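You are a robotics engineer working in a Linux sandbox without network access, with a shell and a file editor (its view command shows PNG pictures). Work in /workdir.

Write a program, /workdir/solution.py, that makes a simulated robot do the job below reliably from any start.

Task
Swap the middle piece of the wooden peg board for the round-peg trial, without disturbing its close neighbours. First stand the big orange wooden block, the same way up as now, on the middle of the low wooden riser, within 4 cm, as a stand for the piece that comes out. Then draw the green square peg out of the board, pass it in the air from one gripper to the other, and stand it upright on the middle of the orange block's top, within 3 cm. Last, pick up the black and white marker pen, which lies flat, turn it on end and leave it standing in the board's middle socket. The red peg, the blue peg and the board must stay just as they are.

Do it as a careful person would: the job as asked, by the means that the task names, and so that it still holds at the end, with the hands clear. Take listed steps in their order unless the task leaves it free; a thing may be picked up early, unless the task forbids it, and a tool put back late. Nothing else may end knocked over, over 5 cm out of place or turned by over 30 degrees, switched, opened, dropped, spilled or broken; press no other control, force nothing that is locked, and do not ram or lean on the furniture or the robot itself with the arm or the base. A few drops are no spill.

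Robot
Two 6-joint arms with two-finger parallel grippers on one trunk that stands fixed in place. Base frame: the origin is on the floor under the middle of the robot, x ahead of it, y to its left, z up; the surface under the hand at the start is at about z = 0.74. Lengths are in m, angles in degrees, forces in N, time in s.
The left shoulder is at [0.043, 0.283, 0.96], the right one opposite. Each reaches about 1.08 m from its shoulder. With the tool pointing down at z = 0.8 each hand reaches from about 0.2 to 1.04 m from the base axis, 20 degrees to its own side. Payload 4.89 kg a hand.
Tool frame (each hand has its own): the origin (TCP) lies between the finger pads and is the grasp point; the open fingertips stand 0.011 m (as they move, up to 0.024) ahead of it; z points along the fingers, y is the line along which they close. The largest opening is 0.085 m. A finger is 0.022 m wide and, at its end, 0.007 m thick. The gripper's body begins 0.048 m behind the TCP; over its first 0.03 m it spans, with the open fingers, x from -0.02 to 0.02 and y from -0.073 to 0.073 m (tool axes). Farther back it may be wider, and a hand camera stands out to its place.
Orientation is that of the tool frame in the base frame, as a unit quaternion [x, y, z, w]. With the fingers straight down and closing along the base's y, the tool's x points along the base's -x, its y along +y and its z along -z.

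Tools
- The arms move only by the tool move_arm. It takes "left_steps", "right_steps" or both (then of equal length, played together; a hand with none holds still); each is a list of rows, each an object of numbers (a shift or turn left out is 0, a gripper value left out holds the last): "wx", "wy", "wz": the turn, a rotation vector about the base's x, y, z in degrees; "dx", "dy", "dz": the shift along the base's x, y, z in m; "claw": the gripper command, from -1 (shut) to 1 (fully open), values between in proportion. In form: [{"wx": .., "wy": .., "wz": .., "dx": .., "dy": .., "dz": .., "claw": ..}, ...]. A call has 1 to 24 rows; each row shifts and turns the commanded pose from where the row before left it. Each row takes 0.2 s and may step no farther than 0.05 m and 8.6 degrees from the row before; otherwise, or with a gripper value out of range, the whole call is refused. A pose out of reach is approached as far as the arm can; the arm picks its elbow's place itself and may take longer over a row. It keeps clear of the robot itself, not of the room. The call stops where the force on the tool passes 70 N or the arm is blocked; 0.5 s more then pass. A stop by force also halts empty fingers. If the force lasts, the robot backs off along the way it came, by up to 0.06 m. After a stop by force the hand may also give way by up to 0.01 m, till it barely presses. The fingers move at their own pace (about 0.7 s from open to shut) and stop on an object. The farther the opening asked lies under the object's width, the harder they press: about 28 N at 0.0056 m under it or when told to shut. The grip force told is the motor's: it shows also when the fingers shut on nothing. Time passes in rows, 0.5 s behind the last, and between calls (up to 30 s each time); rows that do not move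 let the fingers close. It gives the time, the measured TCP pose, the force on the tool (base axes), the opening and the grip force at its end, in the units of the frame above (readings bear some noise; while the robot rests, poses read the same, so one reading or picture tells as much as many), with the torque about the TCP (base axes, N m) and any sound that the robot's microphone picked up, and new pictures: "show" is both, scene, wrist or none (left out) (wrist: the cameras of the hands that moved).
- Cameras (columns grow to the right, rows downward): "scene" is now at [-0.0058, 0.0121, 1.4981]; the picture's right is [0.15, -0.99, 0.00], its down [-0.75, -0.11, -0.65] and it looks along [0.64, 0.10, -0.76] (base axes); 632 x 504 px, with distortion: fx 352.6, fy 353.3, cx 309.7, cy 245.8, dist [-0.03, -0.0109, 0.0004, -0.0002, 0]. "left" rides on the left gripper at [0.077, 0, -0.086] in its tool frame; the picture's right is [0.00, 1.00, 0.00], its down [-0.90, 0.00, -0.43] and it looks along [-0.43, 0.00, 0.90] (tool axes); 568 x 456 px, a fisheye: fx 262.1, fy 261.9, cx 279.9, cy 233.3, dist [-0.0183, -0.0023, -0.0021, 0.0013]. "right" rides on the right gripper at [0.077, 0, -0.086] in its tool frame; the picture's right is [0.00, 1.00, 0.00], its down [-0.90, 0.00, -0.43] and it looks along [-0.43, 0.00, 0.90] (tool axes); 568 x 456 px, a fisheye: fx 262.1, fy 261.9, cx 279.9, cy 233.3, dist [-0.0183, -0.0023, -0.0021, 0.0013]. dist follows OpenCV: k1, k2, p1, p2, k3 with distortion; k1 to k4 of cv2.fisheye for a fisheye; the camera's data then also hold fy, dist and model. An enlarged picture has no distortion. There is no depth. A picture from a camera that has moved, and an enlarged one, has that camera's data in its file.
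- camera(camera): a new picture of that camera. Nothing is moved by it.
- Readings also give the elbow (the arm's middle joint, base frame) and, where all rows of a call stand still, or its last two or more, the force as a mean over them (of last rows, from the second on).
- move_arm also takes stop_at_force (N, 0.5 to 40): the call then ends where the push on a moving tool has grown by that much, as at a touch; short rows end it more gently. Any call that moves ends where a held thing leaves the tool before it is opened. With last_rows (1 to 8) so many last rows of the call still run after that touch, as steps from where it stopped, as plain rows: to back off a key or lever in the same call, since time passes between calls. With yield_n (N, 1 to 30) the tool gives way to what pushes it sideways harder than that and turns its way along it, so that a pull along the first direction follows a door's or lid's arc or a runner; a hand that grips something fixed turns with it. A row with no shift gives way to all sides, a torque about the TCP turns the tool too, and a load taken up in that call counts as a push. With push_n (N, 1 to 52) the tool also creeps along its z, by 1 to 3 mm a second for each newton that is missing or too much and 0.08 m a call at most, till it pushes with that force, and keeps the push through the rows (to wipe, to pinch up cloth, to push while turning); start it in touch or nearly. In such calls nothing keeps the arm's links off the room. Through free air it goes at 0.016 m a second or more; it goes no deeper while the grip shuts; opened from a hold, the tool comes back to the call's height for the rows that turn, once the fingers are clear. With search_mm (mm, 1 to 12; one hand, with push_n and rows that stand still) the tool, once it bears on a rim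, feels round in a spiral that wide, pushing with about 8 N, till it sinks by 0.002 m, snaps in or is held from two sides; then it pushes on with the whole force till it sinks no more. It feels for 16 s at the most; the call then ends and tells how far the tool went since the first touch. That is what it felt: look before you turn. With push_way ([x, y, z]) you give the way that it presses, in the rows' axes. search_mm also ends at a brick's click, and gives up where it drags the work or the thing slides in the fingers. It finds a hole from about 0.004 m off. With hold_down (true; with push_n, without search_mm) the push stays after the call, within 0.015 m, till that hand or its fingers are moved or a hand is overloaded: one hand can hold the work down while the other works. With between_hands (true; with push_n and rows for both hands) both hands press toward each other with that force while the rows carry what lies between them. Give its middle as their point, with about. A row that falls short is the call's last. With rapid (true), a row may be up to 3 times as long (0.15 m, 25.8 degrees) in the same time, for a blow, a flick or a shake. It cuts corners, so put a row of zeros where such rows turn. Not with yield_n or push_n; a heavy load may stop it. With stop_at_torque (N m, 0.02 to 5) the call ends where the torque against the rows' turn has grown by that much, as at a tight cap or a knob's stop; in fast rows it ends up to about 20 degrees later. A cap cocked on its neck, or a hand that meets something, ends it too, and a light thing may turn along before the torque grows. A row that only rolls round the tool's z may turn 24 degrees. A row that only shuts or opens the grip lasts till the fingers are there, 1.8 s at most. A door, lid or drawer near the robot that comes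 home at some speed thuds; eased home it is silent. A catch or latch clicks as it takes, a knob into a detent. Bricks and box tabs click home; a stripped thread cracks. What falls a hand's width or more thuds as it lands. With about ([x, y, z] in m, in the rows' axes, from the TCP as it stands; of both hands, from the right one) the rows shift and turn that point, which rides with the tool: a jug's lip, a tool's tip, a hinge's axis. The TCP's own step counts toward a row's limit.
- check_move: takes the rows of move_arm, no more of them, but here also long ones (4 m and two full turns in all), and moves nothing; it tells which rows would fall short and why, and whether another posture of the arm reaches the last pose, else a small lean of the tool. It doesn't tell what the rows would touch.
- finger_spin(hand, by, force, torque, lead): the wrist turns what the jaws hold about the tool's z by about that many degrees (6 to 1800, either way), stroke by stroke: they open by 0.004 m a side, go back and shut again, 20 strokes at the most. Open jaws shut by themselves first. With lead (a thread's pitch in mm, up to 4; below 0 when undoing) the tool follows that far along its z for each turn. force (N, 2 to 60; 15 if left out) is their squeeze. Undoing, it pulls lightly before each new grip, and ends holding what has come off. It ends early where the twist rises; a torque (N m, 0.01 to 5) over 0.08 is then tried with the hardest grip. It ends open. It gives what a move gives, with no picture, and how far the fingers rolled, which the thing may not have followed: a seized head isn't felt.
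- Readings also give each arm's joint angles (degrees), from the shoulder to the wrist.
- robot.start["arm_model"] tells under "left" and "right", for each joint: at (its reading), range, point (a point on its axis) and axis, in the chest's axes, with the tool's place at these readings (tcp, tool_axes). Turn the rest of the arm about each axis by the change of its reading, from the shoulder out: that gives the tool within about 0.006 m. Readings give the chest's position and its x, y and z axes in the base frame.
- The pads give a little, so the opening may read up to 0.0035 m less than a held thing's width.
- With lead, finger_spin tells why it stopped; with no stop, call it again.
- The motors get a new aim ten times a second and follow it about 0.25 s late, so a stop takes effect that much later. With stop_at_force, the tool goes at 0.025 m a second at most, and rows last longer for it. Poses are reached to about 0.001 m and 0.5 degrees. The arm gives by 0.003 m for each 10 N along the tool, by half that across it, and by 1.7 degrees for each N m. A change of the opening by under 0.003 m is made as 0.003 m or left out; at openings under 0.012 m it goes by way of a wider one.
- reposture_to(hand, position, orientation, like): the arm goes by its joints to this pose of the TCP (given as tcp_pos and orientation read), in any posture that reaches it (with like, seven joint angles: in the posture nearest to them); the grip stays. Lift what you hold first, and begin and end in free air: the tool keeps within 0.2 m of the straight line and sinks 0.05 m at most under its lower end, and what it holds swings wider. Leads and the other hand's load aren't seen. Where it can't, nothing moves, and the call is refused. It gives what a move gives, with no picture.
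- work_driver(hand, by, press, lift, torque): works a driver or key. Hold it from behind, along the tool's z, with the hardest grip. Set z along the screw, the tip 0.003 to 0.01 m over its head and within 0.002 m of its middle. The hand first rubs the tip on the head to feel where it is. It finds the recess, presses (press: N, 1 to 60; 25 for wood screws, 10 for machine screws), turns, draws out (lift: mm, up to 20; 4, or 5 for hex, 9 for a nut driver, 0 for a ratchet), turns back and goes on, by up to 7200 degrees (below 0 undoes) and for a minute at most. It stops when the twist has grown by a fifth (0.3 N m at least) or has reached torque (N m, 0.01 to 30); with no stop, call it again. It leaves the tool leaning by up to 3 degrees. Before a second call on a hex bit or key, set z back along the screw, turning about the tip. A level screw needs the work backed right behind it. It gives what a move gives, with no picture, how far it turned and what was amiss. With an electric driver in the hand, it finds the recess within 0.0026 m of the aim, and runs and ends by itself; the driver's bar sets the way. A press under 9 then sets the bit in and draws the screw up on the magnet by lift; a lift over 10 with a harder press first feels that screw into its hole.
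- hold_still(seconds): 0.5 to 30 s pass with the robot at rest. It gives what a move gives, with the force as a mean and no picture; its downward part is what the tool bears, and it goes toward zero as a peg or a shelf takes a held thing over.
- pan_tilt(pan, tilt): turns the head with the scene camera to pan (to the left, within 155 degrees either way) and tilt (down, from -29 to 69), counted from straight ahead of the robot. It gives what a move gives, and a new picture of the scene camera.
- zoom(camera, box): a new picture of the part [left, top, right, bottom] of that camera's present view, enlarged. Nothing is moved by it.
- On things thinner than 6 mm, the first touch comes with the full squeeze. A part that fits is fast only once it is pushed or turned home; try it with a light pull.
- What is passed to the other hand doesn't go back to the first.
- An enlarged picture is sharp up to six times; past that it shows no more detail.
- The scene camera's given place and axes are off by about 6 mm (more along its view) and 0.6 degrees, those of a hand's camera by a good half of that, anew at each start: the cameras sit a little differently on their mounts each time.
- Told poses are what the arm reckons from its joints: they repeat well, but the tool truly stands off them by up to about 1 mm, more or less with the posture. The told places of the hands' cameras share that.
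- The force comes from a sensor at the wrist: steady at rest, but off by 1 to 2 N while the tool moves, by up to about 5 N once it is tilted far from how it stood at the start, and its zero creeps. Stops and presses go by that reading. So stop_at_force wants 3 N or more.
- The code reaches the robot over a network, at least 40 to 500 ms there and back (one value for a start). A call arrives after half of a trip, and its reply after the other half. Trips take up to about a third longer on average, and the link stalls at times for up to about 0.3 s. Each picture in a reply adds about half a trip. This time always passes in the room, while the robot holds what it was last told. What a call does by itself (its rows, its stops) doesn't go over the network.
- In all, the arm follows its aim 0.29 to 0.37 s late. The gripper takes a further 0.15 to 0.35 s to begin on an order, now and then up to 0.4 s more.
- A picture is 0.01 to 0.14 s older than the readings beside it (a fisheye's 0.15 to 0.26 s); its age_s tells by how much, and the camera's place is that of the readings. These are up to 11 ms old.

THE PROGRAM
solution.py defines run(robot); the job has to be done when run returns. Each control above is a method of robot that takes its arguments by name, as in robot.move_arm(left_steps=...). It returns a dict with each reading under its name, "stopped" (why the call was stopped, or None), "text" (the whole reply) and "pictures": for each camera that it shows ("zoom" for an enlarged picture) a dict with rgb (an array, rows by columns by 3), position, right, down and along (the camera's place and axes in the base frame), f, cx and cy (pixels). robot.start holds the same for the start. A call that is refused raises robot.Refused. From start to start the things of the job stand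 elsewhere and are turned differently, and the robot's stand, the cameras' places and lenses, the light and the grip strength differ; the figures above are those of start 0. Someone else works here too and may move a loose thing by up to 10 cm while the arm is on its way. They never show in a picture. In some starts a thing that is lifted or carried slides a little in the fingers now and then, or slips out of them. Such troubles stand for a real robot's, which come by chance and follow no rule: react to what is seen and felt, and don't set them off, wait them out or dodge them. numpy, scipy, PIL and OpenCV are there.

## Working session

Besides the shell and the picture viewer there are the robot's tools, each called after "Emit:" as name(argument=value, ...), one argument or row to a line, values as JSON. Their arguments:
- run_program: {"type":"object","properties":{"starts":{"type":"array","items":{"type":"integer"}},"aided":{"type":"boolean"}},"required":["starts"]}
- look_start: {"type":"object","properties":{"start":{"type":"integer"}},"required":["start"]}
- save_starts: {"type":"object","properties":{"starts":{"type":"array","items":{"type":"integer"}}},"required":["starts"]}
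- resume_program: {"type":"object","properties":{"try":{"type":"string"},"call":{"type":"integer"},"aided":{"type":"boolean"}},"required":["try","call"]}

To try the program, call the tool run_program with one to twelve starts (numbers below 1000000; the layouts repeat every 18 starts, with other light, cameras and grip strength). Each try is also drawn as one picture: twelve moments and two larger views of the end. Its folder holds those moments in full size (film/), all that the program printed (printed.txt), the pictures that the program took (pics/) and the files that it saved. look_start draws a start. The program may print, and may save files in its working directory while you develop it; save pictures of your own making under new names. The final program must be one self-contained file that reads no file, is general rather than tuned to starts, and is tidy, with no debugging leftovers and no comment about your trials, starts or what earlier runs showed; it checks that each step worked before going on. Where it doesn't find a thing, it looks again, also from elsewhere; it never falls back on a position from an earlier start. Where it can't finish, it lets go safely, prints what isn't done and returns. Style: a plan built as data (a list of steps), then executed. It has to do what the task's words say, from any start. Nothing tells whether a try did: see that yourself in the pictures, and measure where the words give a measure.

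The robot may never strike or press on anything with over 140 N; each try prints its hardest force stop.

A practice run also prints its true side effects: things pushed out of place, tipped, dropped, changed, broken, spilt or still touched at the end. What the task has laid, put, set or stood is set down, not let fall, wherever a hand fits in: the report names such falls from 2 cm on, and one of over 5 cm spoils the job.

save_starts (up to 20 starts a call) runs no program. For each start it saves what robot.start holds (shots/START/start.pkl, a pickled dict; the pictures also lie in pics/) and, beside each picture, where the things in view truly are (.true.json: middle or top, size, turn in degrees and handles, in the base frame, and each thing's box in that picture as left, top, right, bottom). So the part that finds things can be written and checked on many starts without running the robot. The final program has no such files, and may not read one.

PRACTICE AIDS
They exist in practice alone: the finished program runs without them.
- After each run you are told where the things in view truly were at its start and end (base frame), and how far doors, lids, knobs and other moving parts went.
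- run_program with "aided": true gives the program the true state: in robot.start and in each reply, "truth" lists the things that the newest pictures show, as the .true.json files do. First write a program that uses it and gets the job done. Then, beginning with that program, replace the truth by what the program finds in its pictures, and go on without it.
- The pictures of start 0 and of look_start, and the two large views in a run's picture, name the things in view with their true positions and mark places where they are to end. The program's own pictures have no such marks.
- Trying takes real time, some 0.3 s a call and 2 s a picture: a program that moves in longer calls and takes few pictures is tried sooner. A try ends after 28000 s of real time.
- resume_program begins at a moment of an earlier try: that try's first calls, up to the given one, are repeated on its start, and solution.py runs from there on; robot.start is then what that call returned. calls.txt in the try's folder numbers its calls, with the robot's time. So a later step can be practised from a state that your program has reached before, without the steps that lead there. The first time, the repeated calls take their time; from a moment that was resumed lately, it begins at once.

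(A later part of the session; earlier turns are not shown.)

```bash
cd /workdir && cat parts/30_motion.py parts/35_seeing.py
```

```text
# ---------------------------------------------------------------- moving the arms

WIDE = 0.085
CLEARANCE = 0.03        # how high a hand and its load pass over what is below them
REST = {"left": tool_pose((0.45, 0.58, 1.10)), "right": tool_pose((0.45, -0.52, 1.10))}


def calls_along(path, pace, gentle=True):
    """Split a path into move_arm calls: lists of poses one row apart, each call eased in and out."""
    moves = np.linalg.norm(np.diff(path[:, :3, 3], axis=0), axis=1)
    turns = Rotation.from_matrix(path[1:, :3, :3] @ np.swapaxes(path[:-1, :3, :3], 1, 2)).as_rotvec()
    effort = np.r_[0, np.cumsum(np.maximum(moves / pace, np.linalg.norm(turns, axis=1) / min(0.12, 4 * pace)) + 1e-9)]
    calls = int(np.ceil(effort[-1] / 20))
    count = int(np.ceil(effort[-1] / calls))
    speeds = np.r_[0.3, 0.7, np.ones(count - 1), 0.7, 0.3] if gentle and count > 1 else np.ones(count)
    for call in range(calls):
        marks = (call + np.cumsum(speeds) / speeds.sum()) * effort[-1] / calls
        index = np.clip(np.searchsorted(effort, marks) - 1, 0, len(moves) - 1)
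        share = ((marks - effort[index]) / (effort[index + 1] - effort[index]))[:, None]
        poses = path[index].copy()
        poses[:, :3, 3] += share * (path[index + 1, :3, 3] - path[index, :3, 3])
        poses[:, :3, :3] = Rotation.from_rotvec(share * turns[index]).as_matrix() @ poses[:, :3, :3]
        yield poses


def rows_through(start, poses):
    rows = []
    for last, pose in zip([start, *poses], poses):
        spin = Rotation.from_matrix(pose[:3, :3] @ last[:3, :3].T).as_rotvec(degrees=True)
        rows.append(dict(zip(("dx", "dy", "dz", "wx", "wy", "wz"), map(float, np.r_[pose[:3, 3] - last[:3, 3], spin]))))
    return rows


class Body:
    """The robot, with what is known of the things around it and in its hands."""

    def __init__(self, robot):
        self.robot = robot
        self.reading = dict(robot.start)
        self.arms = {hand: Arm(hand, robot.start) for hand in HANDS}
        self.at = {}        # name -> pose of a thing that stands or lies somewhere
        self.held = {}      # hand -> (name, pose of the thing in the tool frame)
        self.moved = False  # whether an arm may still be settling

    def call(self, control, **arguments):
        try:
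            reply = getattr(self.robot, control)(**arguments)
        except self.robot.Refused as refusal:
            raise Trouble(f"{control} was refused: {refusal}") from None
        self.reading.update(reply)
        return reply

    def tcp(self, hand):
        rotation = Rotation.from_quat(self.reading[hand + "_orientation"]).as_matrix()
        return make_pose(rotation, self.reading[hand + "_tcp_pos"])

    def opening(self, hand):
        return self.reading[hand + "_gripper_width"]

    def holder(self, name):
        return next((hand for hand, (held, _) in self.held.items() if held == name), None)

    def where(self, name):
        hand = self.holder(name)
        return self.tcp(hand) @ self.held[hand][1] if hand else self.at[name]

    def room_around(self, points):
        """How far points are from the nearest thing, seen from above."""
        return np.min([beside(points, pose, size_of(name)) for name, pose in self.at.items()], 0)

    def load(self, hand):
        """Balls over what a hand holds, in its tool frame."""
        name, inside = self.held[hand]
        return placed(inside[None], box_balls(size_of(name)))[0]

    def arm_balls(self, hand, tcp):
        """Balls over a whole arm with its gripper, at the given tool pose."""
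        arm = self.arms[hand]
        gripper = placed(tcp[None], hand_balls(self.opening(hand)))
        balls = np.concatenate([*arm.link_balls(arm.solve(tcp[None])[1]), gripper], 1)
        return balls[:, ~np.isnan(balls[0]).any(1)]

    def space(self, hand, opening=None, touching=(), alone=False):
        """The room of one arm; the things in touching are no obstacles, nor is the other arm if alone."""
        other = OTHER[hand]
        boxes = [(pose, size_of(name)) for name, pose in self.at.items() if name not in touching]
        space = Space(self.arms[hand], self.opening(hand) if opening is None else opening, boxes)
        if not alone:
            space.other_arm = self.arm_balls(other, self.tcp(other))
            if other in self.held:
                space.other_arm = np.hstack([space.other_arm, placed(self.tcp(other)[None], self.load(other))])
        if hand in self.held and self.held[hand][0] not in touching:
            space.load = self.load(hand)
            space.fragile = [(self.at[peg], SIZE["peg"]) for peg in ("red", "blue")]
        return space

    def settle(self):
        if self.moved:
            self.moved = False
            self.call("hold_still", seconds=0.5)
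            self.check_hold()

    def check_hold(self):
        for hand, (name, _) in list(self.held.items()):
            if self.opening(hand) < size_of(name).min() * 0.6:
                del self.held[hand]
                raise Trouble(f"the {name} slipped out of the {hand} hand")

    def move(self, hand, rows, **options):
        self.moved = True
        return self.call("move_arm", **{hand + "_steps": rows}, **options)["stopped"]

    def follow(self, hand, path, pace, guard=None):
        """Play a path; returns True if a touch harder than the guard (N) ended it."""
        for poses in calls_along(path, pace, gentle=not guard):
            stopped = self.move(hand, rows_through(self.tcp(hand), poses), **({"stop_at_force": guard} if guard else {}))
            if stopped or gap(self.tcp(hand), poses[-1])[0] > 0.004:
                self.settle()
            self.check_hold()
            if stopped and guard:
                return True
            distance, angle = gap(self.tcp(hand), poses[-1])
            if stopped or distance > 0.005 or angle > 2.5:
                raise Trouble(f"the {hand} arm fell short of its path ({stopped or 'out of reach'})")
        return False

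    def slide(self, hand, goal, pace=0.015, guard=None):
        """Move the tool straight to a pose."""
        return self.follow(hand, straight(self.tcp(hand), goal), pace, guard)

    def in_reach(self, hand, path):
        samples = path[np.linspace(0, len(path) - 1, min(len(path), 25)).astype(int)[1:]]
        rows = rows_through(self.tcp(hand), samples)
        return "would fall short" not in self.call("check_move", **{hand + "_steps": rows})["text"]

    def route(self, hand, goal):
        """A free path for the tool to a pose; the other arm makes way if it has to."""
        for path in islice(self.space(hand).routes(self.tcp(hand), goal, CLEARANCE), 12):
            if self.in_reach(hand, path):
                return path
        other = OTHER[hand]
        if goal is REST[hand] or other in self.held or gap(self.tcp(other), REST[other])[0] < 0.02:
            raise Trouble(f"the {hand} arm has no free route")
        self.go(other, REST[other])
        return self.route(hand, goal)

    def go(self, hand, goal):
        distance, angle = gap(self.tcp(hand), goal)
        if distance > 0.003 or angle > 1:
            self.follow(hand, self.route(hand, goal), 0.028 if hand in self.held else 0.04)

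    def rest(self, hands=HANDS):
        """Take the empty hands out of the way and out of the scene camera's view."""
        for hand in sorted(hands, key=lambda hand: -self.tcp(hand)[2, 3]):
            if hand not in self.held:
                self.go(hand, REST[hand])

    def set_fingers(self, hand, opening):
        self.move(hand, [{"claw": float(np.clip(2 * opening / WIDE - 1, -1, 1))}])

    def grasp(self, hand, name):
        """Shut the fingers on a thing; True if they stop at its width."""
        self.set_fingers(hand, 0)
        self.settle()
        if abs(self.opening(hand) - size_of(name).min() + 0.001) > 0.0045:
            return False
        inside = inverse(self.tcp(hand)) @ self.where(name)
        inside[1, 3] = 0.0
        self.held[hand] = (name, inside)
        self.at.pop(name, None)
        return True

    def release(self, hand, opening):
        name, inside = self.held.pop(hand)
        if not self.holder(name):
            self.at[name] = self.tcp(hand) @ inside
        self.set_fingers(hand, opening)


# ---------------------------------------------------------------- finding the things

TABLE = ((0.2, -0.6), (1.15, 0.85))
HEAD_POSES = ((10, 50), (40, 55), (-25, 50), (10, 68))
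LOOKOUTS = (("left", (0.45, 0.35, 1.08)), ("right", (0.45, -0.15, 1.08)),
            ("left", (0.75, 0.3, 1.08)), ("right", (0.75, -0.15, 1.12)))
LYING = turn("y", 90)
POSTURES = {"green": (np.eye(4), LYING), "pen": (LYING,)}
SUPPORTS = {"block": ("riser",), "green": ("riser", "board", "block"), "pen": ("riser", "board")}
GOOD_MATCH = {"block": 0.62, "riser": 0.55, "board": 0.55, "green": 0.55, "pen": 0.55}


def on_top(support, support_name, name):
    """The pose of a thing that stands on the middle of another's top."""
    return make_pose(position=support[:3, 3] + UP * (size_of(support_name)[2] + size_of(name)[2]) / 2)


def in_socket(board, name, place=0):
    """The pose of a peg or the pen that stands in one of the board's sockets."""
    return board @ shift(place * PEG_PITCH, 0, (SIZE["board"][2] + size_of(name)[2]) / 2 - SOCKET_DEPTH)


def nearest_twin(name, pose, reference):
    """Of the poses in which a thing looks the same, the one that is turned least from the reference."""
    twins = [pose @ turn("z", angle) for angle in range(0, 360, LOOKS[name].symmetry)]
    if name == "green":
        twins += [twin @ turn("x", 180) for twin in twins if abs(pose[2, 2]) < 0.5]
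    return min(twins, key=lambda twin: gap(twin, reference)[1])


class Observer(Body):
    """The robot with its cameras."""

    def __init__(self, robot):
        super().__init__(robot)
        self.cameras = {name: Camera(name) for name in ("scene", *HANDS)}
        self.head, self.overview = None, None

    def view(self, hand):
        self.settle()
        return View(self.call("camera", camera=hand)["pictures"][hand], self.cameras[hand])

    def scene(self, head=HEAD_POSES[0]):
        self.settle()
        picture = self.call("pan_tilt", pan=head[0], tilt=head[1])["pictures"]["scene"]
        self.head, self.overview = head, View(picture, self.cameras["scene"])
        return self.overview

    def close_up(self, pose, half):
        """A list with an enlarged scene picture of what is within half (m) of a pose; empty if out of view."""
        self.settle()
        overview = self.overview if self.head == HEAD_POSES[0] else self.scene()
        point = (inverse(overview.pose()) @ pose)[:3, 3]
        centre, seen = overview.pixels(point)
        if not seen:
            return []
        reach = half * overview.lens["f"] / point[2] * np.array([1.2, 1.0])
        box = np.clip([centre - reach, centre + reach], 0, overview.rgb.shape[1::-1]).astype(int)
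        picture = self.call("zoom", camera="scene", box=box.ravel().tolist())["pictures"]["zoom"]
        return [View(picture, self.cameras["scene"])]

    def outlooks(self):
        """Pictures of the table, from one place after another."""
        for head in HEAD_POSES:
            yield self.scene(head)
        for hand, position in LOOKOUTS:
            if hand not in self.held:
                self.go(hand, tool_pose(position))
                view = self.view(hand)
                self.rest([hand])
                yield view

    def seats(self, name, region):
        """The ways in which a thing may rest in a region: (look, posture, places of its middle)."""
        look = LOOKS[name]
        places = grid(look.step, *region)
        ground = np.full(len(places), TABLE_Z)
        for support in SUPPORTS.get(name, ()):
            if support in self.at:
                pose, size = self.at[support], size_of(support)
                ground[beside(places, pose, size) < 1e-3] = pose[2, 3] + size[2] / 2
        for posture in POSTURES.get(name, (np.eye(4),)):
            yield look, posture, places + np.outer(ground + half_height(posture, size_of(name)), UP)
        if name == "green":
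            socket = in_socket(self.at["board"], name)[:3, 3]
            yield LOOKS["seated green"], np.eye(4), socket + grid(0.005, (-0.01, -0.01), (0.011, 0.011))

    def note(self, name, pose):
        self.at[name] = nearest_twin(name, pose, self.at[name]) if name in self.at else pose
        if name == "board":
            self.at.update(red=in_socket(pose, "red", -1), blue=in_socket(pose, "blue", 1))

    def spot(self, name, views, region, freedom=RESTING):
        """Search the pictures for a resting thing in a region; True if it is there."""
        for view in views:
            fits = [search(look, view, posture, places, freedom) for look, posture, places in self.seats(name, region)]
            fits = [fit for fit in fits if fit and fit.match >= GOOD_MATCH[name]]
            if fits:
                self.note(name, max(fits, key=lambda fit: fit.merit).pose)
                return True
        return False

    def spot_again(self, name, views, reach=0.14):
        middle = self.at[name][:2, 3]
        return self.spot(name, views, (middle - reach, middle + reach))

    def find(self, name, freedom=RESTING):
        """Search the whole table for a thing."""
        if not self.spot(name, self.outlooks(), TABLE, freedom):
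            raise Trouble(f"the {name} is nowhere to be seen")

    def check_place(self, name):
        """Look at a thing that has been found before, and search for it if it has gone."""
        if not self.spot_again(name, self.close_up(self.at[name], 0.1 + size_of(name).max() / 2), 0.05):
            self.find(name)

    def still_there(self, name, view):
        pose = self.at[name]
        seated = name == "green" and gap(pose, in_socket(self.at["board"], name))[0] < 0.01
        fit = track(LOOKS["seated green" if seated else name], pose, view, 0.002)
        across = (inverse(pose) @ fit.pose)[1, 3]
        return fit.match > 0.4 and abs(across) < 0.004 and gap(pose, fit.pose)[1] < 8

    def check_grip(self, hand, witnesses=()):
        """See how a held thing lies in the fingers; returns how far (m) it has slid."""
        name, inside = self.held[hand]
        views = [self.view(camera) for camera in (hand, *witnesses)] + self.close_up(self.where(name), 0.12)
        tool = self.tcp(hand)
        fit = fit_in_fingers(LOOKS[name], tool, inside, views)
        if fit.match < 0.25:
            return 0.0
        now = inverse(tool) @ fit.pose
        self.held[hand] = (name, now)
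        return np.linalg.norm(inverse(now)[:3, 3] - inverse(inside)[:3, 3])
```

```bash
cd /workdir && cat parts/40_grasps.py parts/50_steps.py
```

```text
# ---------------------------------------------------------------- choosing grips and places

HOVER = 0.09            # height over a thing from which the hand looks at it
OPENING = {"block": WIDE, "green": 0.062, "pen": 0.056}
SUPPORT = {"block": "riser", "green": "block", "pen": "board"}
PAUSE_HEIGHT = {"block": 0.03, "green": 0.035, "pen": SOCKET_DEPTH + 0.025}     # over its place
APPROACH = shift(z=-0.08)


def raised(pose, height):
    return shift(z=height) @ pose


def withdrawn(name, pose):
    """Where the open hand goes to leave a thing that it has let go."""
    return raised(pose, 0.08) if name == "block" else pose @ APPROACH


def ease(space, poses):
    """A score for the joint slack and clearance at some tool poses; None if one of them is not free."""
    _, slack, clear = space.judge(np.array(poses))
    if slack.min() < 0 or clear.min() < 0.006:
        return None
    return min(slack.min(), 25) + 0.02 * slack.min() + 500 * min(clear.min(), 0.02)


def descent(pose, height):
    return [raised(pose, h) for h in np.linspace(0, height, 4)]


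def block_grips(block):
    """(penalty, tool pose): across the block's width, as deep as the fingers' links allow."""
    for back, tilt in product((0, 180), (0, 18, 28, 36, 44, -18, -28, -36, -44)):
        depth = 0.03 * np.cos(np.radians(tilt)) - 0.0195 * abs(np.sin(np.radians(tilt))) - 0.004
        yield 0.3 * abs(tilt), block @ tool_pose((0, 0, SIZE["block"][2] / 2 - depth), back, tilt)


def standing_grips(peg, row):
    """(penalty, tool pose): the peg's top, best with the fingers shutting across the row of pegs."""
    for toward, tilt in product(range(0, 360, 90), (-12, -22, -32)):
        pose = peg @ tool_pose((0, 0, SIZE["peg"][2] / 2 - 0.004), toward, tilt)
        yield 0.1 * abs(tilt) + 30 * abs(pose[:3, 1] @ row), pose


def lying_grips(rod, width, offset, penalty=0.0):
    """(penalty, tool pose) for a rod that lies flat: slanted, so that it can be turned on end.

    The fingers lean toward the end that will be down, and touch it at the offset from its middle."""
    for tilt in (45, 35, 25):
        sin, cos = np.sin(np.radians(tilt)), np.cos(np.radians(tilt))
        position = rod[:3, 3] + rod[:3, 2] * (offset + fingertip(width) * sin - 0.011 * cos)
        position[2] = rod[2, 3] - width / 2 + 0.002 + fingertip(width) * cos + 0.011 * sin
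        yield penalty + 0.6 * (45 - tilt), tool_pose(position, heading(rod[:3, 2]), -tilt)


def grips_of(name, pose, board):
    """The ways to take a thing. A lying one may be turned either end down; the pen stands best on its butt."""
    if name == "block":
        return list(block_grips(pose))
    if abs(pose[2, 2]) > 0.7:
        near_board = gap(pose, board)[0] < 0.08
        return list(standing_grips(pose, board[:3, 0] * near_board))
    width, offset = size_of(name)[0], 0.003 if name == "pen" else 0.018
    return [*lying_grips(pose, width, offset),
            *lying_grips(pose @ turn("x", 180), width, offset, penalty=8.0 * (name == "pen"))]


def end_down(thing, tool):
    """The pose of a rod, turned if need be so that the end which the fingers point to is its lower one."""
    return thing @ turn("x", 180) if thing[:3, 2] @ tool[:3, 2] > 0 else thing


def taking_grip(peg, giver):
    """The second hand's pose on the peg's lower half, from the side away from the first hand."""
    peg = end_down(peg, giver)
    toward = heading(-(inverse(peg) @ giver)[:3, 2])
    aim = tool_pose((0, 0, -0.017), 90 * np.round(toward / 90), 65)
    return peg @ aim @ shift(z=0.012 - fingertip(SIZE["peg"][0]))


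class Job(Observer):
    """The robot with its choices, and how far the job has come."""

    def __init__(self, robot):
        super().__init__(robot)
        self.placed = set()
        self.taker = None       # the hand that the peg has been passed to
        self.setbacks = 0       # with each one, the choices stray further from the usual ones
        self.random = np.random.default_rng(0)

    def stray(self, count):
        return self.random.normal(size=count) * min(1.5 * self.setbacks, 6)

    def best(self, options, what):
        """The choice with the highest score from (score, choice) pairs."""
        if not options:
            raise Trouble(f"there is no way to {what}")
        return options[np.argmax(np.array([score for score, _ in options]) + self.stray(len(options)))][1]

    def place_of(self, name):
        support = self.at[SUPPORT[name]]
        return in_socket(support, name) if name == "pen" else on_top(support, SUPPORT[name], name)

    def places(self, hand, name, inside):
        """(score, tool pose) for the turns about the vertical in which a hand can set a thing down."""
        space = self.space(hand, OPENING[name], (name,), alone=True)
        inside = end_down(inside, np.eye(4))
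        for yaw in range(0, 360, 10):
            pose = self.place_of(name) @ turn("z", yaw) @ inverse(inside)
            score = ease(space, [*descent(pose, 0.06), withdrawn(name, pose)])
            if score is None:
                continue
            if name == "pen":
                eye, pen = self.overview.pose()[:3, 3], raised(self.place_of(name), PAUSE_HEIGHT[name])
                hidden = space.hides(raised(pose, PAUSE_HEIGHT[name]), eye, pen[:3, 3] - np.outer((0.02, 0.06), UP))
                score += -15 if hidden else 10 * (abs(pose[:3, 1] @ unit((pen[:3, 3] - eye) * [1, 1, 0])) - 1)
            yield score, pose

    def choose_place(self, name):
        """The tool pose that sets a held thing down at its place, with little rolling of the wrist."""
        hand = self.holder(name)

        def roll(pose):
            return np.nan_to_num(self.arms[hand].solve(pose[None])[0][0, 5])

        return self.best([(score - 0.01 * abs(roll(pose) - roll(self.tcp(hand))), pose)
                          for score, pose in self.places(hand, name, self.held[hand][1])], f"set the {name} down")

    def choose_grip(self, name):
        """The hand and tool pose that take a thing best, such that it can be set down at its place later."""
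        thing, options = self.at[name], []
        to_pass = name == "green" and not self.taker
        hands = (self.taker,) if name == "green" and self.taker else HANDS
        for hand, (penalty, pose) in product(hands, grips_of(name, thing, self.at["board"])):
            take = ease(self.space(hand, OPENING[name], (name,), alone=True), descent(pose, HOVER))
            if take is None:
                continue
            last_hand, last_grip = (OTHER[hand], taking_grip(thing, pose)) if to_pass else (hand, pose)
            puts = [score for score, _ in self.places(last_hand, name, inverse(last_grip) @ thing)]
            if puts:
                reach = thing[:2, 3] - self.arms[hand].base[:2]
                bonus = 5 * pose[:2, 2] @ unit(reach) if to_pass else -3 * np.linalg.norm(reach)
                options.append((min(take, max(puts)) - penalty + bonus, (hand, pose)))
        return self.best(options, f"take the {name}")

    def choose_meeting(self, giver):
        """The giving hand's pose for the hand-over: over a free part of the table, easy for both arms."""
        taker, giving = OTHER[giver], inverse(end_down(self.held[giver][1], np.eye(4)))
        taking = taking_grip(np.eye(4), giving)
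        pegs = np.array([shift(*spot) @ shift(z=TABLE_Z + 0.115) @ turn("z", yaw)
                         for spot, yaw in product(grid(0.04, (0.36, -0.2), (0.66, 0.3)), range(0, 360, 10))])
        plans = ((giver, giving), (taker, taking), (taker, taking @ APPROACH))
        slack = np.min([self.arms[hand].slack(self.arms[hand].solve(pegs @ pose)[0]) for hand, pose in plans], 0)
        score = np.minimum(slack, 30) + 0.1 * slack + self.stray(len(pegs))
        score += 200 * np.minimum(self.room_around(pegs[:, :3, 3]), 0.13) - 20 * np.abs(pegs[:, 1, 3])
        giver_space, taker_space = self.space(giver, alone=True), self.space(taker, OPENING["green"], alone=True)
        for index in np.argsort(-np.where(slack > 0, score, -np.inf))[:600]:
            give, take = pegs[index] @ giving, pegs[index] @ taking
            giving_arm = self.arm_balls(giver, give)
            taker_space.other_arm = giving_arm[:, np.linalg.norm(giving_arm[0, :, :3] - give[:3, 3], axis=1) > 0.06]
            if (taker_space.quality(straight(take @ APPROACH, take), 0.015) is not None
                    and giver_space.quality(straight(give @ APPROACH, give), 0.02) is not None):
                return give
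        raise Trouble("there is no place for the hands to meet")

    def viewpoints(self, hand, target, count):
        """Free tool poses from which a hand's camera sees a point, turned as far apart as may be."""
        space = self.space(hand, alone=True)
        poses = [tool_pose(target, toward, tilt) @ shift(-0.02, 0, -0.13)
                 for tilt, toward in product((0, 20, -25, 40), range(0, 360, 30))]
        poses = [pose for pose in poses if (space.quality(pose[None], 0.035) or 0) > 8]
        chosen = sorted(poses, key=lambda pose: gap(pose, self.tcp(hand))[1])[:1]
        while 0 < len(chosen) < count:
            chosen.append(max(poses, key=lambda pose: min(min(gap(pose, other)[1], 90) for other in chosen)))
        return chosen


# ---------------------------------------------------------------- the steps

TOUCH_N = 4.0
LOOSE_GRIP = 0.01       # a thing that has slid this far in the fingers is gripped anew
NEAR_ENOUGH = {"block": 0.025, "green": 0.02}
MOST_SETBACKS = 8       # for each thing


def survey(job, _):
    """Find the things, and learn from the red and blue pegs how each camera sits on its mount."""
    job.rest()
    for name in ("board", "riser", "block"):
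        job.find(name, UNSURE_HEIGHT)
    job.at["green"] = in_socket(job.at["board"], "green")
    views = job.close_up(job.at["board"], 0.14)
    for hand in HANDS:
        for pose in job.viewpoints(hand, job.at["green"][:3, 3] + 0.02 * UP, 3):
            job.go(hand, pose)
            views.append(job.view(hand))
        job.rest()
    for spread in (0.009, 0.004, 0.002):
        fits = [track(LOOKS["board"], job.at["board"], view, spread, UNSURE_HEIGHT) for view in views]
        fits = [fit for fit in fits if fit.match > 0.5]
        if len(fits) < 3:
            raise Trouble("the board's pegs do not show clearly")
        job.note("board", calibrate(job.at["board"], fits))
    job.at["green"] = in_socket(job.at["board"], "green")
    if not job.spot("riser", [job.scene()], TABLE):
        job.find("riser")
    job.spot("pen", [job.overview], TABLE)


def aim(job, name):
    """Bring an open hand over a thing, following it until it keeps still; returns the hand and its grip."""
    hand, grip = job.choose_grip(name)
    for _ in range(8):
        job.rest([OTHER[hand]])
        job.set_fingers(hand, OPENING[name])
        job.go(hand, raised(grip, HOVER))
        before = job.at[name]
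        if not job.spot_again(name, [job.view(hand)]):
            raise Trouble(f"the {name} is not where it was")
        distance, angle = gap(before, job.at[name])
        grip = job.at[name] @ inverse(before) @ grip
        if distance > 0.015 or angle > 8:
            hand, grip = job.choose_grip(name)
        elif distance < 0.004 and angle < 3:
            job.slide(hand, raised(grip, 0.04))
            if job.still_there(name, job.view(hand)):
                return hand, grip
            job.slide(hand, raised(grip, HOVER))
    raise Trouble(f"the {name} does not keep still")


def set_down(job, hand, depth):
    """Lower a held thing until it touches, let go and withdraw."""
    name = job.held[hand][0]
    job.slide(hand, raised(job.tcp(hand), -depth), 0.003, TOUCH_N)
    job.release(hand, OPENING[name])
    job.slide(hand, withdrawn(name, job.tcp(hand)))


def pick(job, name):
    if job.holder(name):
        return
    job.rest()
    job.find(name)
    hand, grip = aim(job, name)
    if job.slide(hand, grip, 0.005, guard=6) or not job.grasp(hand, name):
        job.set_fingers(hand, OPENING[name])
        job.slide(hand, raised(job.tcp(hand), HOVER))
        raise Trouble(f"the fingers missed the {name}")
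    lift = CLEARANCE + 0.025 * (name == "green")
    job.slide(hand, raised(job.tcp(hand), lift), 0.008)
    if job.check_grip(hand) > LOOSE_GRIP:
        set_down(job, hand, lift)
        raise Trouble(f"the {name} slid in the fingers")


def hand_over(job, name):
    giver = job.holder(name)
    taker = OTHER[giver]
    if giver == job.taker:
        return
    job.rest()
    job.go(giver, job.choose_meeting(giver))
    job.check_grip(giver)
    job.set_fingers(taker, OPENING[name])
    for _ in range(4):
        job.go(taker, taking_grip(job.where(name), job.tcp(giver)) @ APPROACH)
        if job.check_grip(giver, [taker]) < 0.005:
            break
    if job.slide(taker, taking_grip(job.where(name), job.tcp(giver)), 0.005, guard=6) or not job.grasp(taker, name):
        job.set_fingers(taker, OPENING[name])
        job.slide(taker, job.tcp(taker) @ APPROACH)
        raise Trouble("the second hand missed the peg")
    job.release(giver, OPENING[name])
    job.taker = taker
    job.slide(giver, job.tcp(giver) @ APPROACH)
    job.rest()
    job.check_grip(taker)


def put_aside(job, hand):
    """Set a held thing down on the nearest free part of the table."""
    name = job.held[hand][0]
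    thing, size = job.where(name), size_of(name)
    spots = grid(0.03, (0.32, -0.35), (0.7, 0.55))
    spots = spots[job.room_around(spots) > size.max() / 2 + 0.03]
    spots[:, 2] = TABLE_Z + CLEARANCE + half_height(thing, size)
    space = job.space(hand, OPENING[name], (name,), alone=True)
    for way in sorted(spots - thing[:3, 3], key=np.linalg.norm):
        goal = shift(*way) @ job.tcp(hand)
        if ease(space, descent(raised(goal, -CLEARANCE), HOVER)) is not None:
            job.go(hand, goal)
            return set_down(job, hand, 2 * CLEARANCE)
    raise Trouble(f"there is no room to put the {name} aside")


def carry(job, name, goal):
    """Carry a held thing low, and see that it is still well held before it has to rise."""
    hand = job.holder(name)
    path = job.route(hand, goal)
    rise = np.argmax(path[:, 2, 3] > path[0, 2, 3] + 0.015) - 2
    if name == "block" and rise > 6:
        job.follow(hand, path[:rise], 0.028)
        if job.check_grip(hand) > LOOSE_GRIP:
            put_aside(job, hand)
            raise Trouble(f"the {name} slid in the fingers")
        path = path[rise - 1:]
    job.follow(hand, path, 0.028)


def confirm(job, name, hand_views=()):
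    """See that a thing stands at its place."""
    place = job.place_of(name)
    views = [*hand_views, *job.close_up(place, 0.12)]
    if name == "pen":
        flipped = job.at[name][2, 2] < 0
        fit = fit_in_socket(LOOKS[name], place @ turn("x", 180 * flipped), views)
        stands = fit.match > 0.35
    else:
        if not job.spot_again(name, views, 0.06):
            job.rest()
            job.find(name)
        offset = job.at[name][:3, 3] - place[:3, 3]
        stands = np.linalg.norm(offset) < NEAR_ENOUGH[name] and abs(offset[2]) < 0.01 and lean(job.at[name]) < 10
    if not stands:
        job.placed.discard(name)
        raise Trouble(f"the {name} does not stand at its place", name)
    job.placed.add(name)


def put(job, name):
    hand, height = job.holder(name), PAUSE_HEIGHT[name]
    pose = job.choose_place(name)
    carry(job, name, raised(pose, height))
    for _ in range(4):
        job.check_grip(hand)
        thing, place = end_down(job.where(name), job.tcp(hand)), job.place_of(name)
        pose = upright(shift(*place[:3, 3]) @ make_pose(thing[:3, :3]), place[2, 3]) @ inverse(thing) @ job.tcp(hand)
        distance, angle = gap(raised(pose, height), job.tcp(hand))
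        if distance < 0.004 and angle < 2.5:
            break
        if ease(job.space(hand, OPENING[name], (name,)), [*descent(pose, height), withdrawn(name, pose)]) is None:
            pose = job.choose_place(name)
        job.go(hand, raised(pose, height))
    job.slide(hand, raised(pose, height))
    touched = (job.slide(hand, raised(pose, 0.008), 0.004, TOUCH_N)
               or job.slide(hand, raised(pose, -0.012), 0.001, TOUCH_N))
    if not touched or job.tcp(hand)[2, 3] - pose[2, 3] > 0.02:
        job.slide(hand, raised(pose, height))
        raise Trouble(f"the {name} did not touch down where it should")
    job.release(hand, OPENING[name])
    job.slide(hand, withdrawn(name, job.tcp(hand)), 0.01)
    confirm(job, name, [job.view(hand)])


def finish(job, _):
    job.rest()
    for name in ("block", "green", "pen"):
        confirm(job, name)


@dataclass(frozen=True)
class Step:
    title: str
    action: callable
    thing: str = None


PLAN = [
    Step("find the things and calibrate the cameras", survey),
    Step("pick up the orange block", pick, "block"),
    Step("stand the block on the middle of the riser", put, "block"),
    Step("draw the green peg out of the board", pick, "green"),
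    Step("pass the peg to the other gripper", hand_over, "green"),
    Step("stand the peg on the middle of the block", put, "green"),
    Step("pick up the marker pen", pick, "pen"),
    Step("stand the pen in the middle socket", put, "pen"),
    Step("take the hands clear and check the result", finish),
]


def back_off(job):
    """Lift the empty hands away from whatever they are near."""
    for hand in HANDS:
        if hand not in job.held and job.tcp(hand)[2, 3] < 1.0:
            job.slide(hand, job.tcp(hand) @ shift(z=-0.06))
    job.rest()


def let_go(job):
    for hand in list(job.held):
        put_aside(job, hand)
    back_off(job)


def attempt(action, *arguments):
    """Run an action; returns the trouble that it met, if any."""
    try:
        action(*arguments)
    except Trouble as trouble:
        return trouble
    return None


def run(robot):
    job, index, setbacks = Job(robot), 0, Counter()
    while index < len(PLAN):
        step = PLAN[index]
        job.setbacks = setbacks[step.thing]
        trouble = None if step.thing in job.placed else attempt(step.action, job, step.thing)
        if trouble is None:
            index += 1
            continue
        thing = trouble.thing or step.thing
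        print(f"{step.title}: {trouble}")
        setbacks[thing] += 1
        if setbacks[thing] > MOST_SETBACKS:
            attempt(let_go, job)
            print("Not done:", "; ".join(step.title for step in PLAN[index:] if step.thing not in job.placed))
            return
        attempt(back_off, job)
        if thing and not job.holder(thing):
            index = [step.thing for step in PLAN].index(thing)
    print("The job is done.")
```

```bash
cd /workdir && cat dev/hooks.py dev/fake.py dev/lib.py dev/t3.py dev/summ.py; ls runs
```

```text
# ======== development hooks (not part of the final program)
import pickle, sys, traceback
np.set_printoptions(suppress=True,linewidth=200)
NAMES={"wooden block":"block","wooden riser":"riser","peg board":"board","red square peg":"red","green square peg":"green","blue square peg":"blue","marker pen":"pen"}
LOG=[]; _call=Body.call; LAST={}
def _tag():
    names=[f.name for f in traceback.extract_stack() if f.name in ("survey","aim","pick","hand_over","put","carry","confirm","finish","check_grip","find","put_aside","set_down","back_off","still_there")]
    return "/".join(names)
def call(self,control,**a):
    r=_call(self,control,**a); tag=_tag()
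    if r.get("pictures"):
        LOG.append(dict(tag=tag,pictures={k:dict(p,rgb=cv2.imencode(".png",p["rgb"])[1]) for k,p in r["pictures"].items()},truth=r.get("truth"),reading={k:v for k,v in self.reading.items() if k.startswith(("left_","right_","clock"))},held=dict(self.held),at=dict(self.at),cams={n:(c.mount,c.wood) for n,c in self.cameras.items()}))
    if r.get("stopped"): print(f"{self.reading['clock']:6.1f}   stopped:",tag,r["stopped"][:90])
    if control=="check_move" and "fall short" in r["text"]: print("   CHECK",tag,r["text"][-200:])
    for t in r.get("truth") or []:
        n=NAMES.get(t["name"])
        if n and "centre" in t:
            h=self.holder(n); c=np.array(t["centre"]); self.__dict__.setdefault("true",{})[n]=t
            if h:
                i=apply(inverse(self.tcp(h)),c[None])[0]
                if (n,h) in LAST and np.linalg.norm(i-LAST[n,h])>0.0035: print(f"{self.reading['clock']:6.1f}   TRUE SLIDE {n} in {h} {(LAST[n,h]*1000).round()} -> {(i*1000).round()} tilt {t['tilt']} z {c[2]} {tag}")
                if (n,h) not in LAST or np.linalg.norm(i-LAST[n,h])>0.0035: LAST[n,h]=i
                LAST.pop(n,None)
            else:
                for h in HANDS: LAST.pop((n,h),None)
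                if n in LAST and np.linalg.norm(c-LAST[n])>0.003: print(f"{self.reading['clock']:6.1f}   TRUE MOVE {n} {LAST[n]} -> {c} tilt {t['tilt']} {tag}")
                if n not in LAST or np.linalg.norm(c-LAST[n])>0.003: LAST[n]=c
    return r
Body.call=call
def _err(self,n):
    t=getattr(self,"true",{}).get(n)
    return "" if t is None or (n not in self.at and not self.holder(n)) else f"err {((self.where(n)[:3,3]-t['centre'])*1000).round(1)} true tilt {t['tilt']}"
def _wrap(cls,name,show):
    f=getattr(cls,name)
    def g(self,*a,**k):
        r=f(self,*a,**k); print(f"{self.reading['clock']:6.1f} {name}",show(self,r,*a)); return r
    setattr(cls,name,g)
FITS=[]; _best=best_fit
def best_fit(*a,**k):
    f=_best(*a,**k); FITS.append(f); return f
def _m():
    s=" m "+"/".join(f"{f.match:.2f}" for f in FITS[-3:]); FITS.clear(); return s
_wrap(Observer,"spot",lambda s,r,n,*a:f"{n} {r} {_err(s,n)}"+_m())
_wrap(Observer,"still_there",lambda s,r,n,*a:f"{n} {r}"+_m())
_wrap(Observer,"check_grip",lambda s,r,h,*a:f"{h} {s.held[h][0]} slid {r*1000:.1f} lean {lean(s.where(s.held[h][0])):.1f} {_err(s,s.held[h][0])}"+_m())
_wrap(Body,"grasp",lambda s,r,h,n:f"{h} {n} {r} {s.opening(h)}")
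_wrap(Job,"choose_grip",lambda s,r,n:f"{n} {r[0]} {tool_coords(r[1]).round(3)}")
_wrap(Job,"choose_place",lambda s,r,n:f"{n} {tool_coords(r).round(3)}")
_wrap(Job,"choose_meeting",lambda s,r,n:f"{n} {tool_coords(r).round(3)}")
_sock=fit_in_socket
def fit_in_socket(*a):
    f=_sock(*a); print("       in socket",f.pose[:3,3].round(4),f"lean {lean(f.pose):.1f}"+_m()); return f
_run=run
def run(robot):
    try: _run(robot)
    except Exception: traceback.print_exc(file=sys.stdout)
    pickle.dump(LOG,open("log.pkl","wb"))
    print("."*10+"\n"*3000)
# a purely kinematic stand-in, to try the planner without the simulator
import glob,sys,time
for f in sorted(glob.glob('/workdir/parts/*.py')): exec(compile(open(f).read(),f,'exec'))
exec(open('/workdir/dev/data.py').read())
np.set_printoptions(suppress=True,precision=2,linewidth=250)
class Fake:
    class Refused(Exception): pass
    def __init__(s,start):
        s.start=start; s.r={k:v for k,v in s.start.items() if k.startswith(('left_','right_','clock'))}; s.n=0
    def rep(s,**k): s.n+=1; return {**s.r,'stopped':None,'text':'',**k}
    def move_arm(s,left_steps=None,right_steps=None,**k):
        for h,rows in(('left',left_steps),('right',right_steps)):
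            if not rows: continue
            assert len(rows)<=24
            for r in rows:
                d=np.array([r.get(a,0) for a in('dx','dy','dz')]); w=np.array([r.get(a,0) for a in('wx','wy','wz')])
                assert np.linalg.norm(d)<=0.05 and np.linalg.norm(w)<=8.6,(d,w)
                s.r[h+'_tcp_pos']=list(np.array(s.r[h+'_tcp_pos'])+d)
                s.r[h+'_orientation']=list((Rotation.from_rotvec(w,degrees=True)*Rotation.from_quat(s.r[h+'_orientation'])).as_quat())
                if 'claw' in r:
                    if r['claw']==-1: s.r[h+'_gripper_width']={0.085:0.054,0.062:0.029,0.056:0.017}[round(s.r[h+'_gripper_width'],3)]
                    else: s.r[h+'_gripper_width']=(r['claw']+1)/2*0.085
                s.r['clock']+=0.2
                if k.get('stop_at_force')==TOUCH_N and abs(d[2])<0.0015 and r is rows[7]: return s.rep(stopped='touch')
        return s.rep()
    def hold_still(s,**k): return s.rep()
    def check_move(s,**k): return s.rep()
    def pan_tilt(s,**k): return s.rep(pictures={'scene':s.start['pictures']['scene']})
TRUTH={}; OUT=[]
def spot(self,name,views,region,freedom=None):
    if self.overview is None: self.scene()
    if name not in self.at or name in TRUTH.get('fresh',()): self.note(name,TRUTH[name])
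    return True
Observer.spot=spot; Observer.view=lambda s,h:None; Observer.close_up=lambda s,*a:[None]; Observer.still_there=lambda *a:True; Observer.check_grip=lambda *a:0.0
def track(look,pose,*a): return Fit(pose,1,[])
def calibrate(b,f): return b
def fit_in_socket(l,p,v): return Fit(p,1,[])
def wrap(name):
    f=getattr(Job,name)
    def g(s,*a):
        t=time.time(); r=f(s,*a); p=r[1] if isinstance(r,tuple) else r
        h=r[0] if isinstance(r,tuple) else s.holder(a[0]) or a[0]
        extra=''
        if name=='choose_place' and a[0]=='pen':
            sp=s.space(h,0.056,('pen',),alone=True); pen=raised(s.place_of('pen'),0.055)
            extra=f' hid {sp.hides(raised(p,0.055),s.overview.pose()[:3,3],pen[:3,3]-np.outer((0.02,0.06),UP))} clr {sp.judge(p[None])[2][0]:.3f}'
        OUT.append(f"{name[7]}:{a[0][0]}{h[0].upper()} {tool_coords(p)[[3,5]].round()} sl{s.arms[h].slack(s.arms[h].solve(p[None])[0])[0]:.0f}"+(f' {p[:2,3]}' if name=='choose_meeting' else '')+extra+f' {time.time()-t:.0f}s'); return r
    setattr(Job,name,g)
for n in('choose_grip','choose_place','choose_meeting'): wrap(n)
if __name__=='__main__':
    for i,s,T in shots(map(int,sys.argv[1:])):
        TRUTH.clear(); TRUTH.update(T); OUT.clear(); t=time.time(); f=Fake(s); print('==',i,end=' '); run(f); print('   ',' | '.join(OUT),'calls',f.n,'clock',round(f.r['clock']),'cpu',round(time.time()-t,1),flush=True)
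import glob,time,sys,pickle
for f in sorted(glob.glob('/workdir/parts/*.py')): exec(compile(open(f).read(),f,'exec'))
exec(open('/workdir/dev/data.py').read())
from PIL import Image
np.set_printoptions(suppress=True,precision=2,linewidth=200)
def load(run):
    L=pickle.load(open(f'/workdir/runs/{run}/log.pkl','rb')); T={}; R={}
    for e in L:
        T.update(truth_of(e['truth'])); e['T']=dict(T)
        for t in e['truth'] or []:
            if t['name'] in NAMES and 'centre' in t: R[NAMES[t['name']]]=t
        e['R']=dict(R)
        (e['cam'],e['pic']),=e['pictures'].items(); e['clock']=e['reading']['clock']
    return L
def view_of(e,cams=None):
    n='scene' if e['cam']=='zoom' else e['cam']; mount,wood=(cams or e['cams'])[n]
    return View(dict(e['pic'],rgb=cv2.imdecode(e['pic']['rgb'],1)),Camera(n,mount,wood))
def tcp(e,h): return make_pose(Rotation.from_quat(e['reading'][h+'_orientation']).as_matrix(),e['reading'][h+'_tcp_pos'])
def err(n,P,T):
    if n=='pen': a=heading(P[:3,2])-heading(T[:3,2]); per=360
    else: a=heading(P[:3,0])-heading(T[:3,0]); per=LOOKS[n].symmetry
    return np.r_[(P[:3,3]-T[:3,3])*1000,(a+per/2)%per-per/2]
def draw(view,look,pose,edges=None,scale=1,crop=None,colour=None):
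    im=view.lens['rgb'] if colour is None else np.repeat((view.likeness(colour)*255).astype(np.uint8)[...,None],3,2)
    im=cv2.resize(im,None,fx=scale,fy=scale,interpolation=cv2.INTER_CUBIC).copy()
    tc=inverse(view.pose())@pose; allp=[]
    for sh in look.shapes:
        p,o,b=(x[0] for x in sh.outline(inverse(tc)[None,:3,3])); uv,seen=view.pixels(apply(tc,p))
        for u in uv[b&seen]: cv2.circle(im,tuple(((u+.5)*scale).astype(int)),1,(0,255,255),-1); allp.append((u+.5)*scale)
    if edges is not None:
        for u,w in zip(edges.pixels,edges.weights):
            if w>0.3: cv2.circle(im,tuple(((u+.5)*scale).astype(int)),1,(255,0,255),-1)
    if crop and allp:
        a=np.array(allp); c=(a.min(0)+a.max(0))/2; r=(a.max(0)-a.min(0)).max()*0.65+5
        M=np.array([[crop/2/r,0,crop/2-c[0]*crop/2/r],[0,crop/2/r,crop/2-c[1]*crop/2/r]]); im=cv2.warpAffine(im,M,(crop,crop),flags=cv2.INTER_AREA)
    elif crop: im=cv2.resize(im,(crop,crop),interpolation=cv2.INTER_AREA)
    return im
def tile(ims,cols,name='/workdir/dev/sheet.png'):
    h=max(i.shape[0] for i in ims); w=max(i.shape[1] for i in ims)
    W=np.zeros((h*((len(ims)+cols-1)//cols),w*cols,3),np.uint8)
    for k,i in enumerate(ims): W[h*(k//cols):h*(k//cols)+i.shape[0],w*(k%cols):w*(k%cols)+i.shape[1]]=i
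    Image.fromarray(W).save(name)
# recalibrate offline, then score hover looks and in-hand fits
exec(open('/workdir/dev/lib.py').read())
def recal(L):
    es=[e for e in L if e['tag']=='survey' and e['cam']!='scene']; cams={n:Camera(n,np.eye(4),w) for n,(m,w) in L[-1]['cams'].items()}
    views=[]
    for e in es: v=view_of(e,L[-1]['cams']); v.camera=cams[v.camera.name]; views.append(v)
    board=es[0]['at']['board']
    for spread in (0.009,0.004,0.002):
        fits=[track(LOOKS['board'],board,v,spread,UNSURE_HEIGHT) for v in views]; board=calibrate(board,[f for f in fits if f.match>.5])
    print(' board',err('board',board,es[-1]['T']['board']),[round(float(f.match),2) for f in fits],{n:(c.mount[:3,3]*1000).round(1) for n,c in cams.items()})
    return {n:(c.mount,c.wood) for n,c in cams.items()}
if __name__=='__main__':
  for run in sys.argv[1:]:
    L=load(run); print(run); cams=recal(L)
    for k,e in enumerate(L):
        if e['tag']=='pick/aim' and e['cam'] in HANDS:
            h=e['cam']; n=min(('block','green','pen'),key=lambda n:np.linalg.norm(e['T'][n][:3,3]-tcp(e,h)[:3,3]))
            look=LOOKS['seated green' if n=='green' and e['T'][n][2,3]>.79 else n]
            f=track(look,e['T'][n],view_of(e,cams),0.003); print(f"  {e['clock']:6.1f} aim {n:6s}{h:6s}",err(n,f.pose,e['T'][n]).round(1),f'{f.match:.2f}')
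        if e['tag'].endswith('check_grip') and e['cam']=='zoom':
            j=k-1
            while L[j-1]['tag']==e['tag'] and L[j-1]['cam'] in HANDS: j-=1
            h=L[j]['cam']; n,ins=e['held'][h]; tool=tcp(e,h)
            f=fit_in_fingers(LOOKS[n],tool,ins,[view_of(x,cams) for x in L[j:k+1]])
            l=lean(f.pose); l=abs(90-l) if n=='pen' else min(l,180-l)
            print(f"  {e['clock']:6.1f} held {n:6s}{h:6s}",((f.pose[:3,3]-e['R'][n]['centre'])*1000).round(1),f"lean {l:.1f} true {e['R'][n]['tilt']} m {f.match:.2f}")
import pickle, json, numpy as np, sys
for i in map(int,sys.argv[1:]):
    s=pickle.load(open(f'shots/{i}/start.pkl','rb'))
    th={}
    for c in ['scene','left','right']:
        for t in json.load(open(f'shots/{i}/pics/000_{c}.true.json'))['things']:
            th.setdefault((t['name'],'centre' in t),t)
    print(i,'L',s['left_tcp_pos'],s['left_orientation'],'R',s['right_tcp_pos'],s['right_orientation'],s['head pan, tilt'],s['chest position'],s['chest axes'][0])
    for k,t in sorted(th.items()):
        print('    ',k[0].ljust(22),t.get('centre',t.get('top')),t['size'],t['yaw'],t.get('tilt'),t.get('foot_top_z'))
002_start0
003_start0
003_start8
004_start1
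004_start2
004_start3
004_start4
004_start7
004_start8
005_start1
007_start1
007_start3
007_start4
007_start8
```

```bash
cd /workdir && grep -v '^\s*$' runs/007_start8/printed.txt | cut -c1-190; ls runs/007_start8 runs/007_start8/film; cat dev/data.py
```

```text
  10.3 spot board True err [11.7 11.9 -2. ] true tilt 0 m 1.00
  14.0 spot riser True  m 1.00
  15.9 spot block True err [10.4  8.7 -2. ] true tilt 0 m 1.00
  92.1 spot riser True err [-0.7  5.5  0.3] true tilt 0 m 0.80/0.78/1.00
  92.1 spot pen True err [1.8 3.8 0. ] true tilt 0 m 0.97
  99.5 spot block True err [3.6 2.7 0.4] true tilt 0 m 1.00
  99.5 choose_grip block left [  0.443   0.296   0.824  13.749   0.04  -36.015]
 107.8 spot block True err [1.2 0.8 0.4] true tilt 0 m 0.88
 112.9 still_there block True m 0.75
 120.4 grasp left block True 0.0552
 124.3 check_grip left block slid 0.7 lean 1.9 err [0.4 0.8 0.4] true tilt 0 m 0.49
 124.3 choose_place block [  0.996   0.106   0.897 139.28    0.062 -34.18 ]
 133.3 check_grip left block slid 1.8 lean 1.9 err [2.  1.2 0.7] true tilt 1 m 0.70
 138.3   stopped: put/carry stopped in row 7 (left hand): the held thing left the tool; the commanded pose is now the 
 138.3   TRUE SLIDE block in left [-21.  -0.  31.] -> [-63.  72.  94.] tilt 0 z 0.786 put/carry
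stand the block on the middle of the riser: the block slipped out of the left hand
 150.4 spot block True err [4.8 2.5 0.3] true tilt 0 m 0.98
 150.4 choose_grip block left [ 0.674  0.03   0.824 98.521 -0.013 36.011]
 161.8 spot block True err [ 0.5 -0.1  0.8] true tilt 0 m 0.98
 167.3 spot block True err [0.5 0.3 0.6] true tilt 0 m 0.97
 170.8   TRUE MOVE block [0.669 0.027 0.786] -> [0.59  0.045 0.786] tilt 0 pick/aim
 172.2 still_there block False m 0.10
 178.1 spot block True err [-0.3  0.1  0.9] true tilt 0 m 0.93
 178.1 choose_grip block left [  0.59    0.045   0.829 -81.001  -0.033 -44.061]
 193.5 spot block True err [ 0.1 -1.2  0.3] true tilt 0 m 0.75
 198.3 still_there block True m 0.69
 205.9 grasp left block True 0.0552
 209.8 check_grip left block slid 2.3 lean 1.8 err [0.9 0.9 1.1] true tilt 0 m 0.54
 209.8 choose_place block [  0.994   0.109   0.9   119.647  -1.532 -44.576]
 219.4 check_grip left block slid 3.4 lean 0.8 err [ 1.6  1.9 -0.1] true tilt 1 m 0.68
 226.8   TRUE SLIDE block in left [-28.   1.  31.] -> [-30.   0.  37.] tilt 4 z 0.883 put/carry
 228.3 check_grip left block slid 6.9 lean 3.4 err [-0.6  3.1 -1.6] true tilt 4 m 0.71
 234.6 check_grip left block slid 0.5 lean 0.9 err [ 0.2  3.4 -1. ] true tilt 1 m 0.70
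 243.8   stopped: put stopped in row 11 (left hand): the force on the tool changed by as much as was asked; the 
 251.9 spot block True err [-0.6  3.4  0. ] true tilt 0 m 0.75
 262.2 spot green True err [0.4 2.7 1.3] true tilt 0 m 0.73/0.83/1.00
 262.2 choose_grip green right [  0.68    0.243   0.834 -83.41   -0.001 -22.007]
 275.6 spot green True err [ 3.  -1.5  1.3] true tilt 0 m 0.43/0.35/0.74
 281.5 spot green True err [ 2.9 -2.   1.2] true tilt 0 m 0.42/0.33/0.81
 286.6 still_there green True m 0.67
 293.4 grasp right green True 0.0301
 297.9 check_grip right green slid 6.5 lean 11.9 err [ 1.6 -9.3  7.6] true tilt 0 m 0.51
 297.9 choose_meeting right [  0.559  -0.001   0.888  -0.279   0.375 -33.614]
 307.4 check_grip right green slid 6.6 lean 0.7 err [ 7.1  1.1 -0.2] true tilt 12 m 0.85
 318.1 check_grip right green slid 3.9 lean 11.8 err [ 2.5  1.4 -0.3] true tilt 12 m 0.90
 328.8 grasp left green True 0.0301
 339.8 check_grip left green slid 1.9 lean 16.4 err [ 1.3  0.7 -0.5] true tilt 12 m 0.45
 339.8 choose_place green [  0.988   0.112   0.936 -39.67   -0.342  69.807]
 349.4 check_grip left green slid 3.9 lean 6.8 err [-1.8  2.1 -0.8] true tilt 6 m 0.58
 355.4 check_grip left green slid 0.4 lean 1.0 err [-2.2  1.8 -0.6] true tilt 1 m 0.62
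 365.3   stopped: put stopped in row 11 (left hand): the force on the tool changed by as much as was asked; the 
 373.4 spot green True err [-1.5  0.9  0. ] true tilt 0 m 1.00/0.61
 383.6 spot pen True err [1.8 3.8 0. ] true tilt 0 m 0.97
 383.6 choose_grip pen left [  0.443   0.611   0.767  90.111   0.    -45.   ]
 397.2 spot pen True err [-1.1  1.7  0.3] true tilt 0 m 0.80
 402.1 still_there pen True m 0.77
 409.0 grasp left pen True 0.0168
 412.8 check_grip left pen slid 3.9 lean 87.2 err [-1.1  1.7  3.6] true tilt 1 m 0.55
 412.8 choose_place pen [  0.681   0.254   0.833 -89.991   0.838  42.052]
 426.6 check_grip left pen slid 4.3 lean 3.4 err [1.3 0.6 0.6] true tilt 87 m 0.52
 431.7 check_grip left pen slid 0.5 lean 0.5 err [2.  0.3 0.4] true tilt 90 m 0.51
 437.4   stopped: put stopped in row 8 (left hand): the held thing left the tool; the commanded pose is now the 
 437.4   TRUE SLIDE pen in left [-3. -2. 22.] -> [ 1. -1. 65.] tilt 55 z 0.812 put
stand the pen in the middle socket: the pen slipped out of the left hand
 449.4 spot pen True err [ 56.8  26.9 -63. ] true tilt 55 m 0.62
pick up the marker pen: there is no way to take the pen
 456.3 spot pen True err [ 56.3  27.  -63. ] true tilt 55 m 0.62
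pick up the marker pen: there is no way to take the pen
 463.6 spot pen True err [ 56.4  27.1 -63. ] true tilt 55 m 0.63
pick up the marker pen: there is no way to take the pen
 470.0 spot pen True err [ 56.4  27.1 -63. ] true tilt 55 m 0.63
pick up the marker pen: there is no way to take the pen
 476.9 spot pen True err [ 56.4  27.2 -63. ] true tilt 55 m 0.61
pick up the marker pen: there is no way to take the pen
 483.7 spot pen True err [ 56.6  27.  -63. ] true tilt 55 m 0.60
pick up the marker pen: there is no way to take the pen
 490.6 spot pen True err [ 56.3  27.1 -63. ] true tilt 55 m 0.62
pick up the marker pen: there is no way to take the pen
 497.8 spot pen True err [ 56.3  27.1 -63. ] true tilt 55 m 0.60
pick up the marker pen: there is no way to take the pen
Not done: pick up the marker pen; stand the pen in the middle socket; take the hands clear and check the result
..........
runs/007_start8:
calls.txt
film
film.png
log.pkl
pics
printed.txt
solution.py

runs/007_start8/film:
00_0s.png
01_30s.png
02_58s.png
03_92s.png
04_119s.png
05_171s.png
06_218s.png
07_293s.png
08_367s.png
09_464s.png
10_484s.png
11_498s.png
import pickle, json, glob, numpy as np
NAMES={"wooden block":"block","wooden riser":"riser","peg board":"board","red square peg":"red","green square peg":"green","blue square peg":"blue","marker pen":"pen"}
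def true_pose(t):
    n=NAMES[t["name"]]
    if "centre" not in t: return shift(t["top"][0],t["top"][1],t["top"][2]-0.0365)@turn("z",t["yaw"])
    if n=="pen": return shift(*t["centre"])@turn("z",t["yaw"])@turn("y",90-t["tilt"])
    return shift(*t["centre"])@turn("z",t["yaw"])
def truth_of(things):
    out={}
    for t in things or []:
        if t["name"] in NAMES and ("centre" in t or NAMES[t["name"]] not in out): out[NAMES[t["name"]]]=true_pose(t)
    return out
def shots(ids):
    for i in ids:
        s=pickle.load(open(f'/workdir/shots/{i}/start.pkl','rb')); th=[]
        for c in ('scene','left','right'): th+=json.load(open(f'/workdir/shots/{i}/pics/000_{c}.true.json'))['things']
        T=truth_of(th); T.setdefault('board',shift(z=-0.033)@T['green'])
        yield i,s,T
def logs(pattern):
    for f in sorted(glob.glob(f'/workdir/runs/{pattern}/log.pkl')):
        L=pickle.load(open(f,'rb')); T={}
        for e in L:
            T.update(truth_of(e['truth'])); e['T']=dict(T)
        yield f.split('/')[-2],L
```

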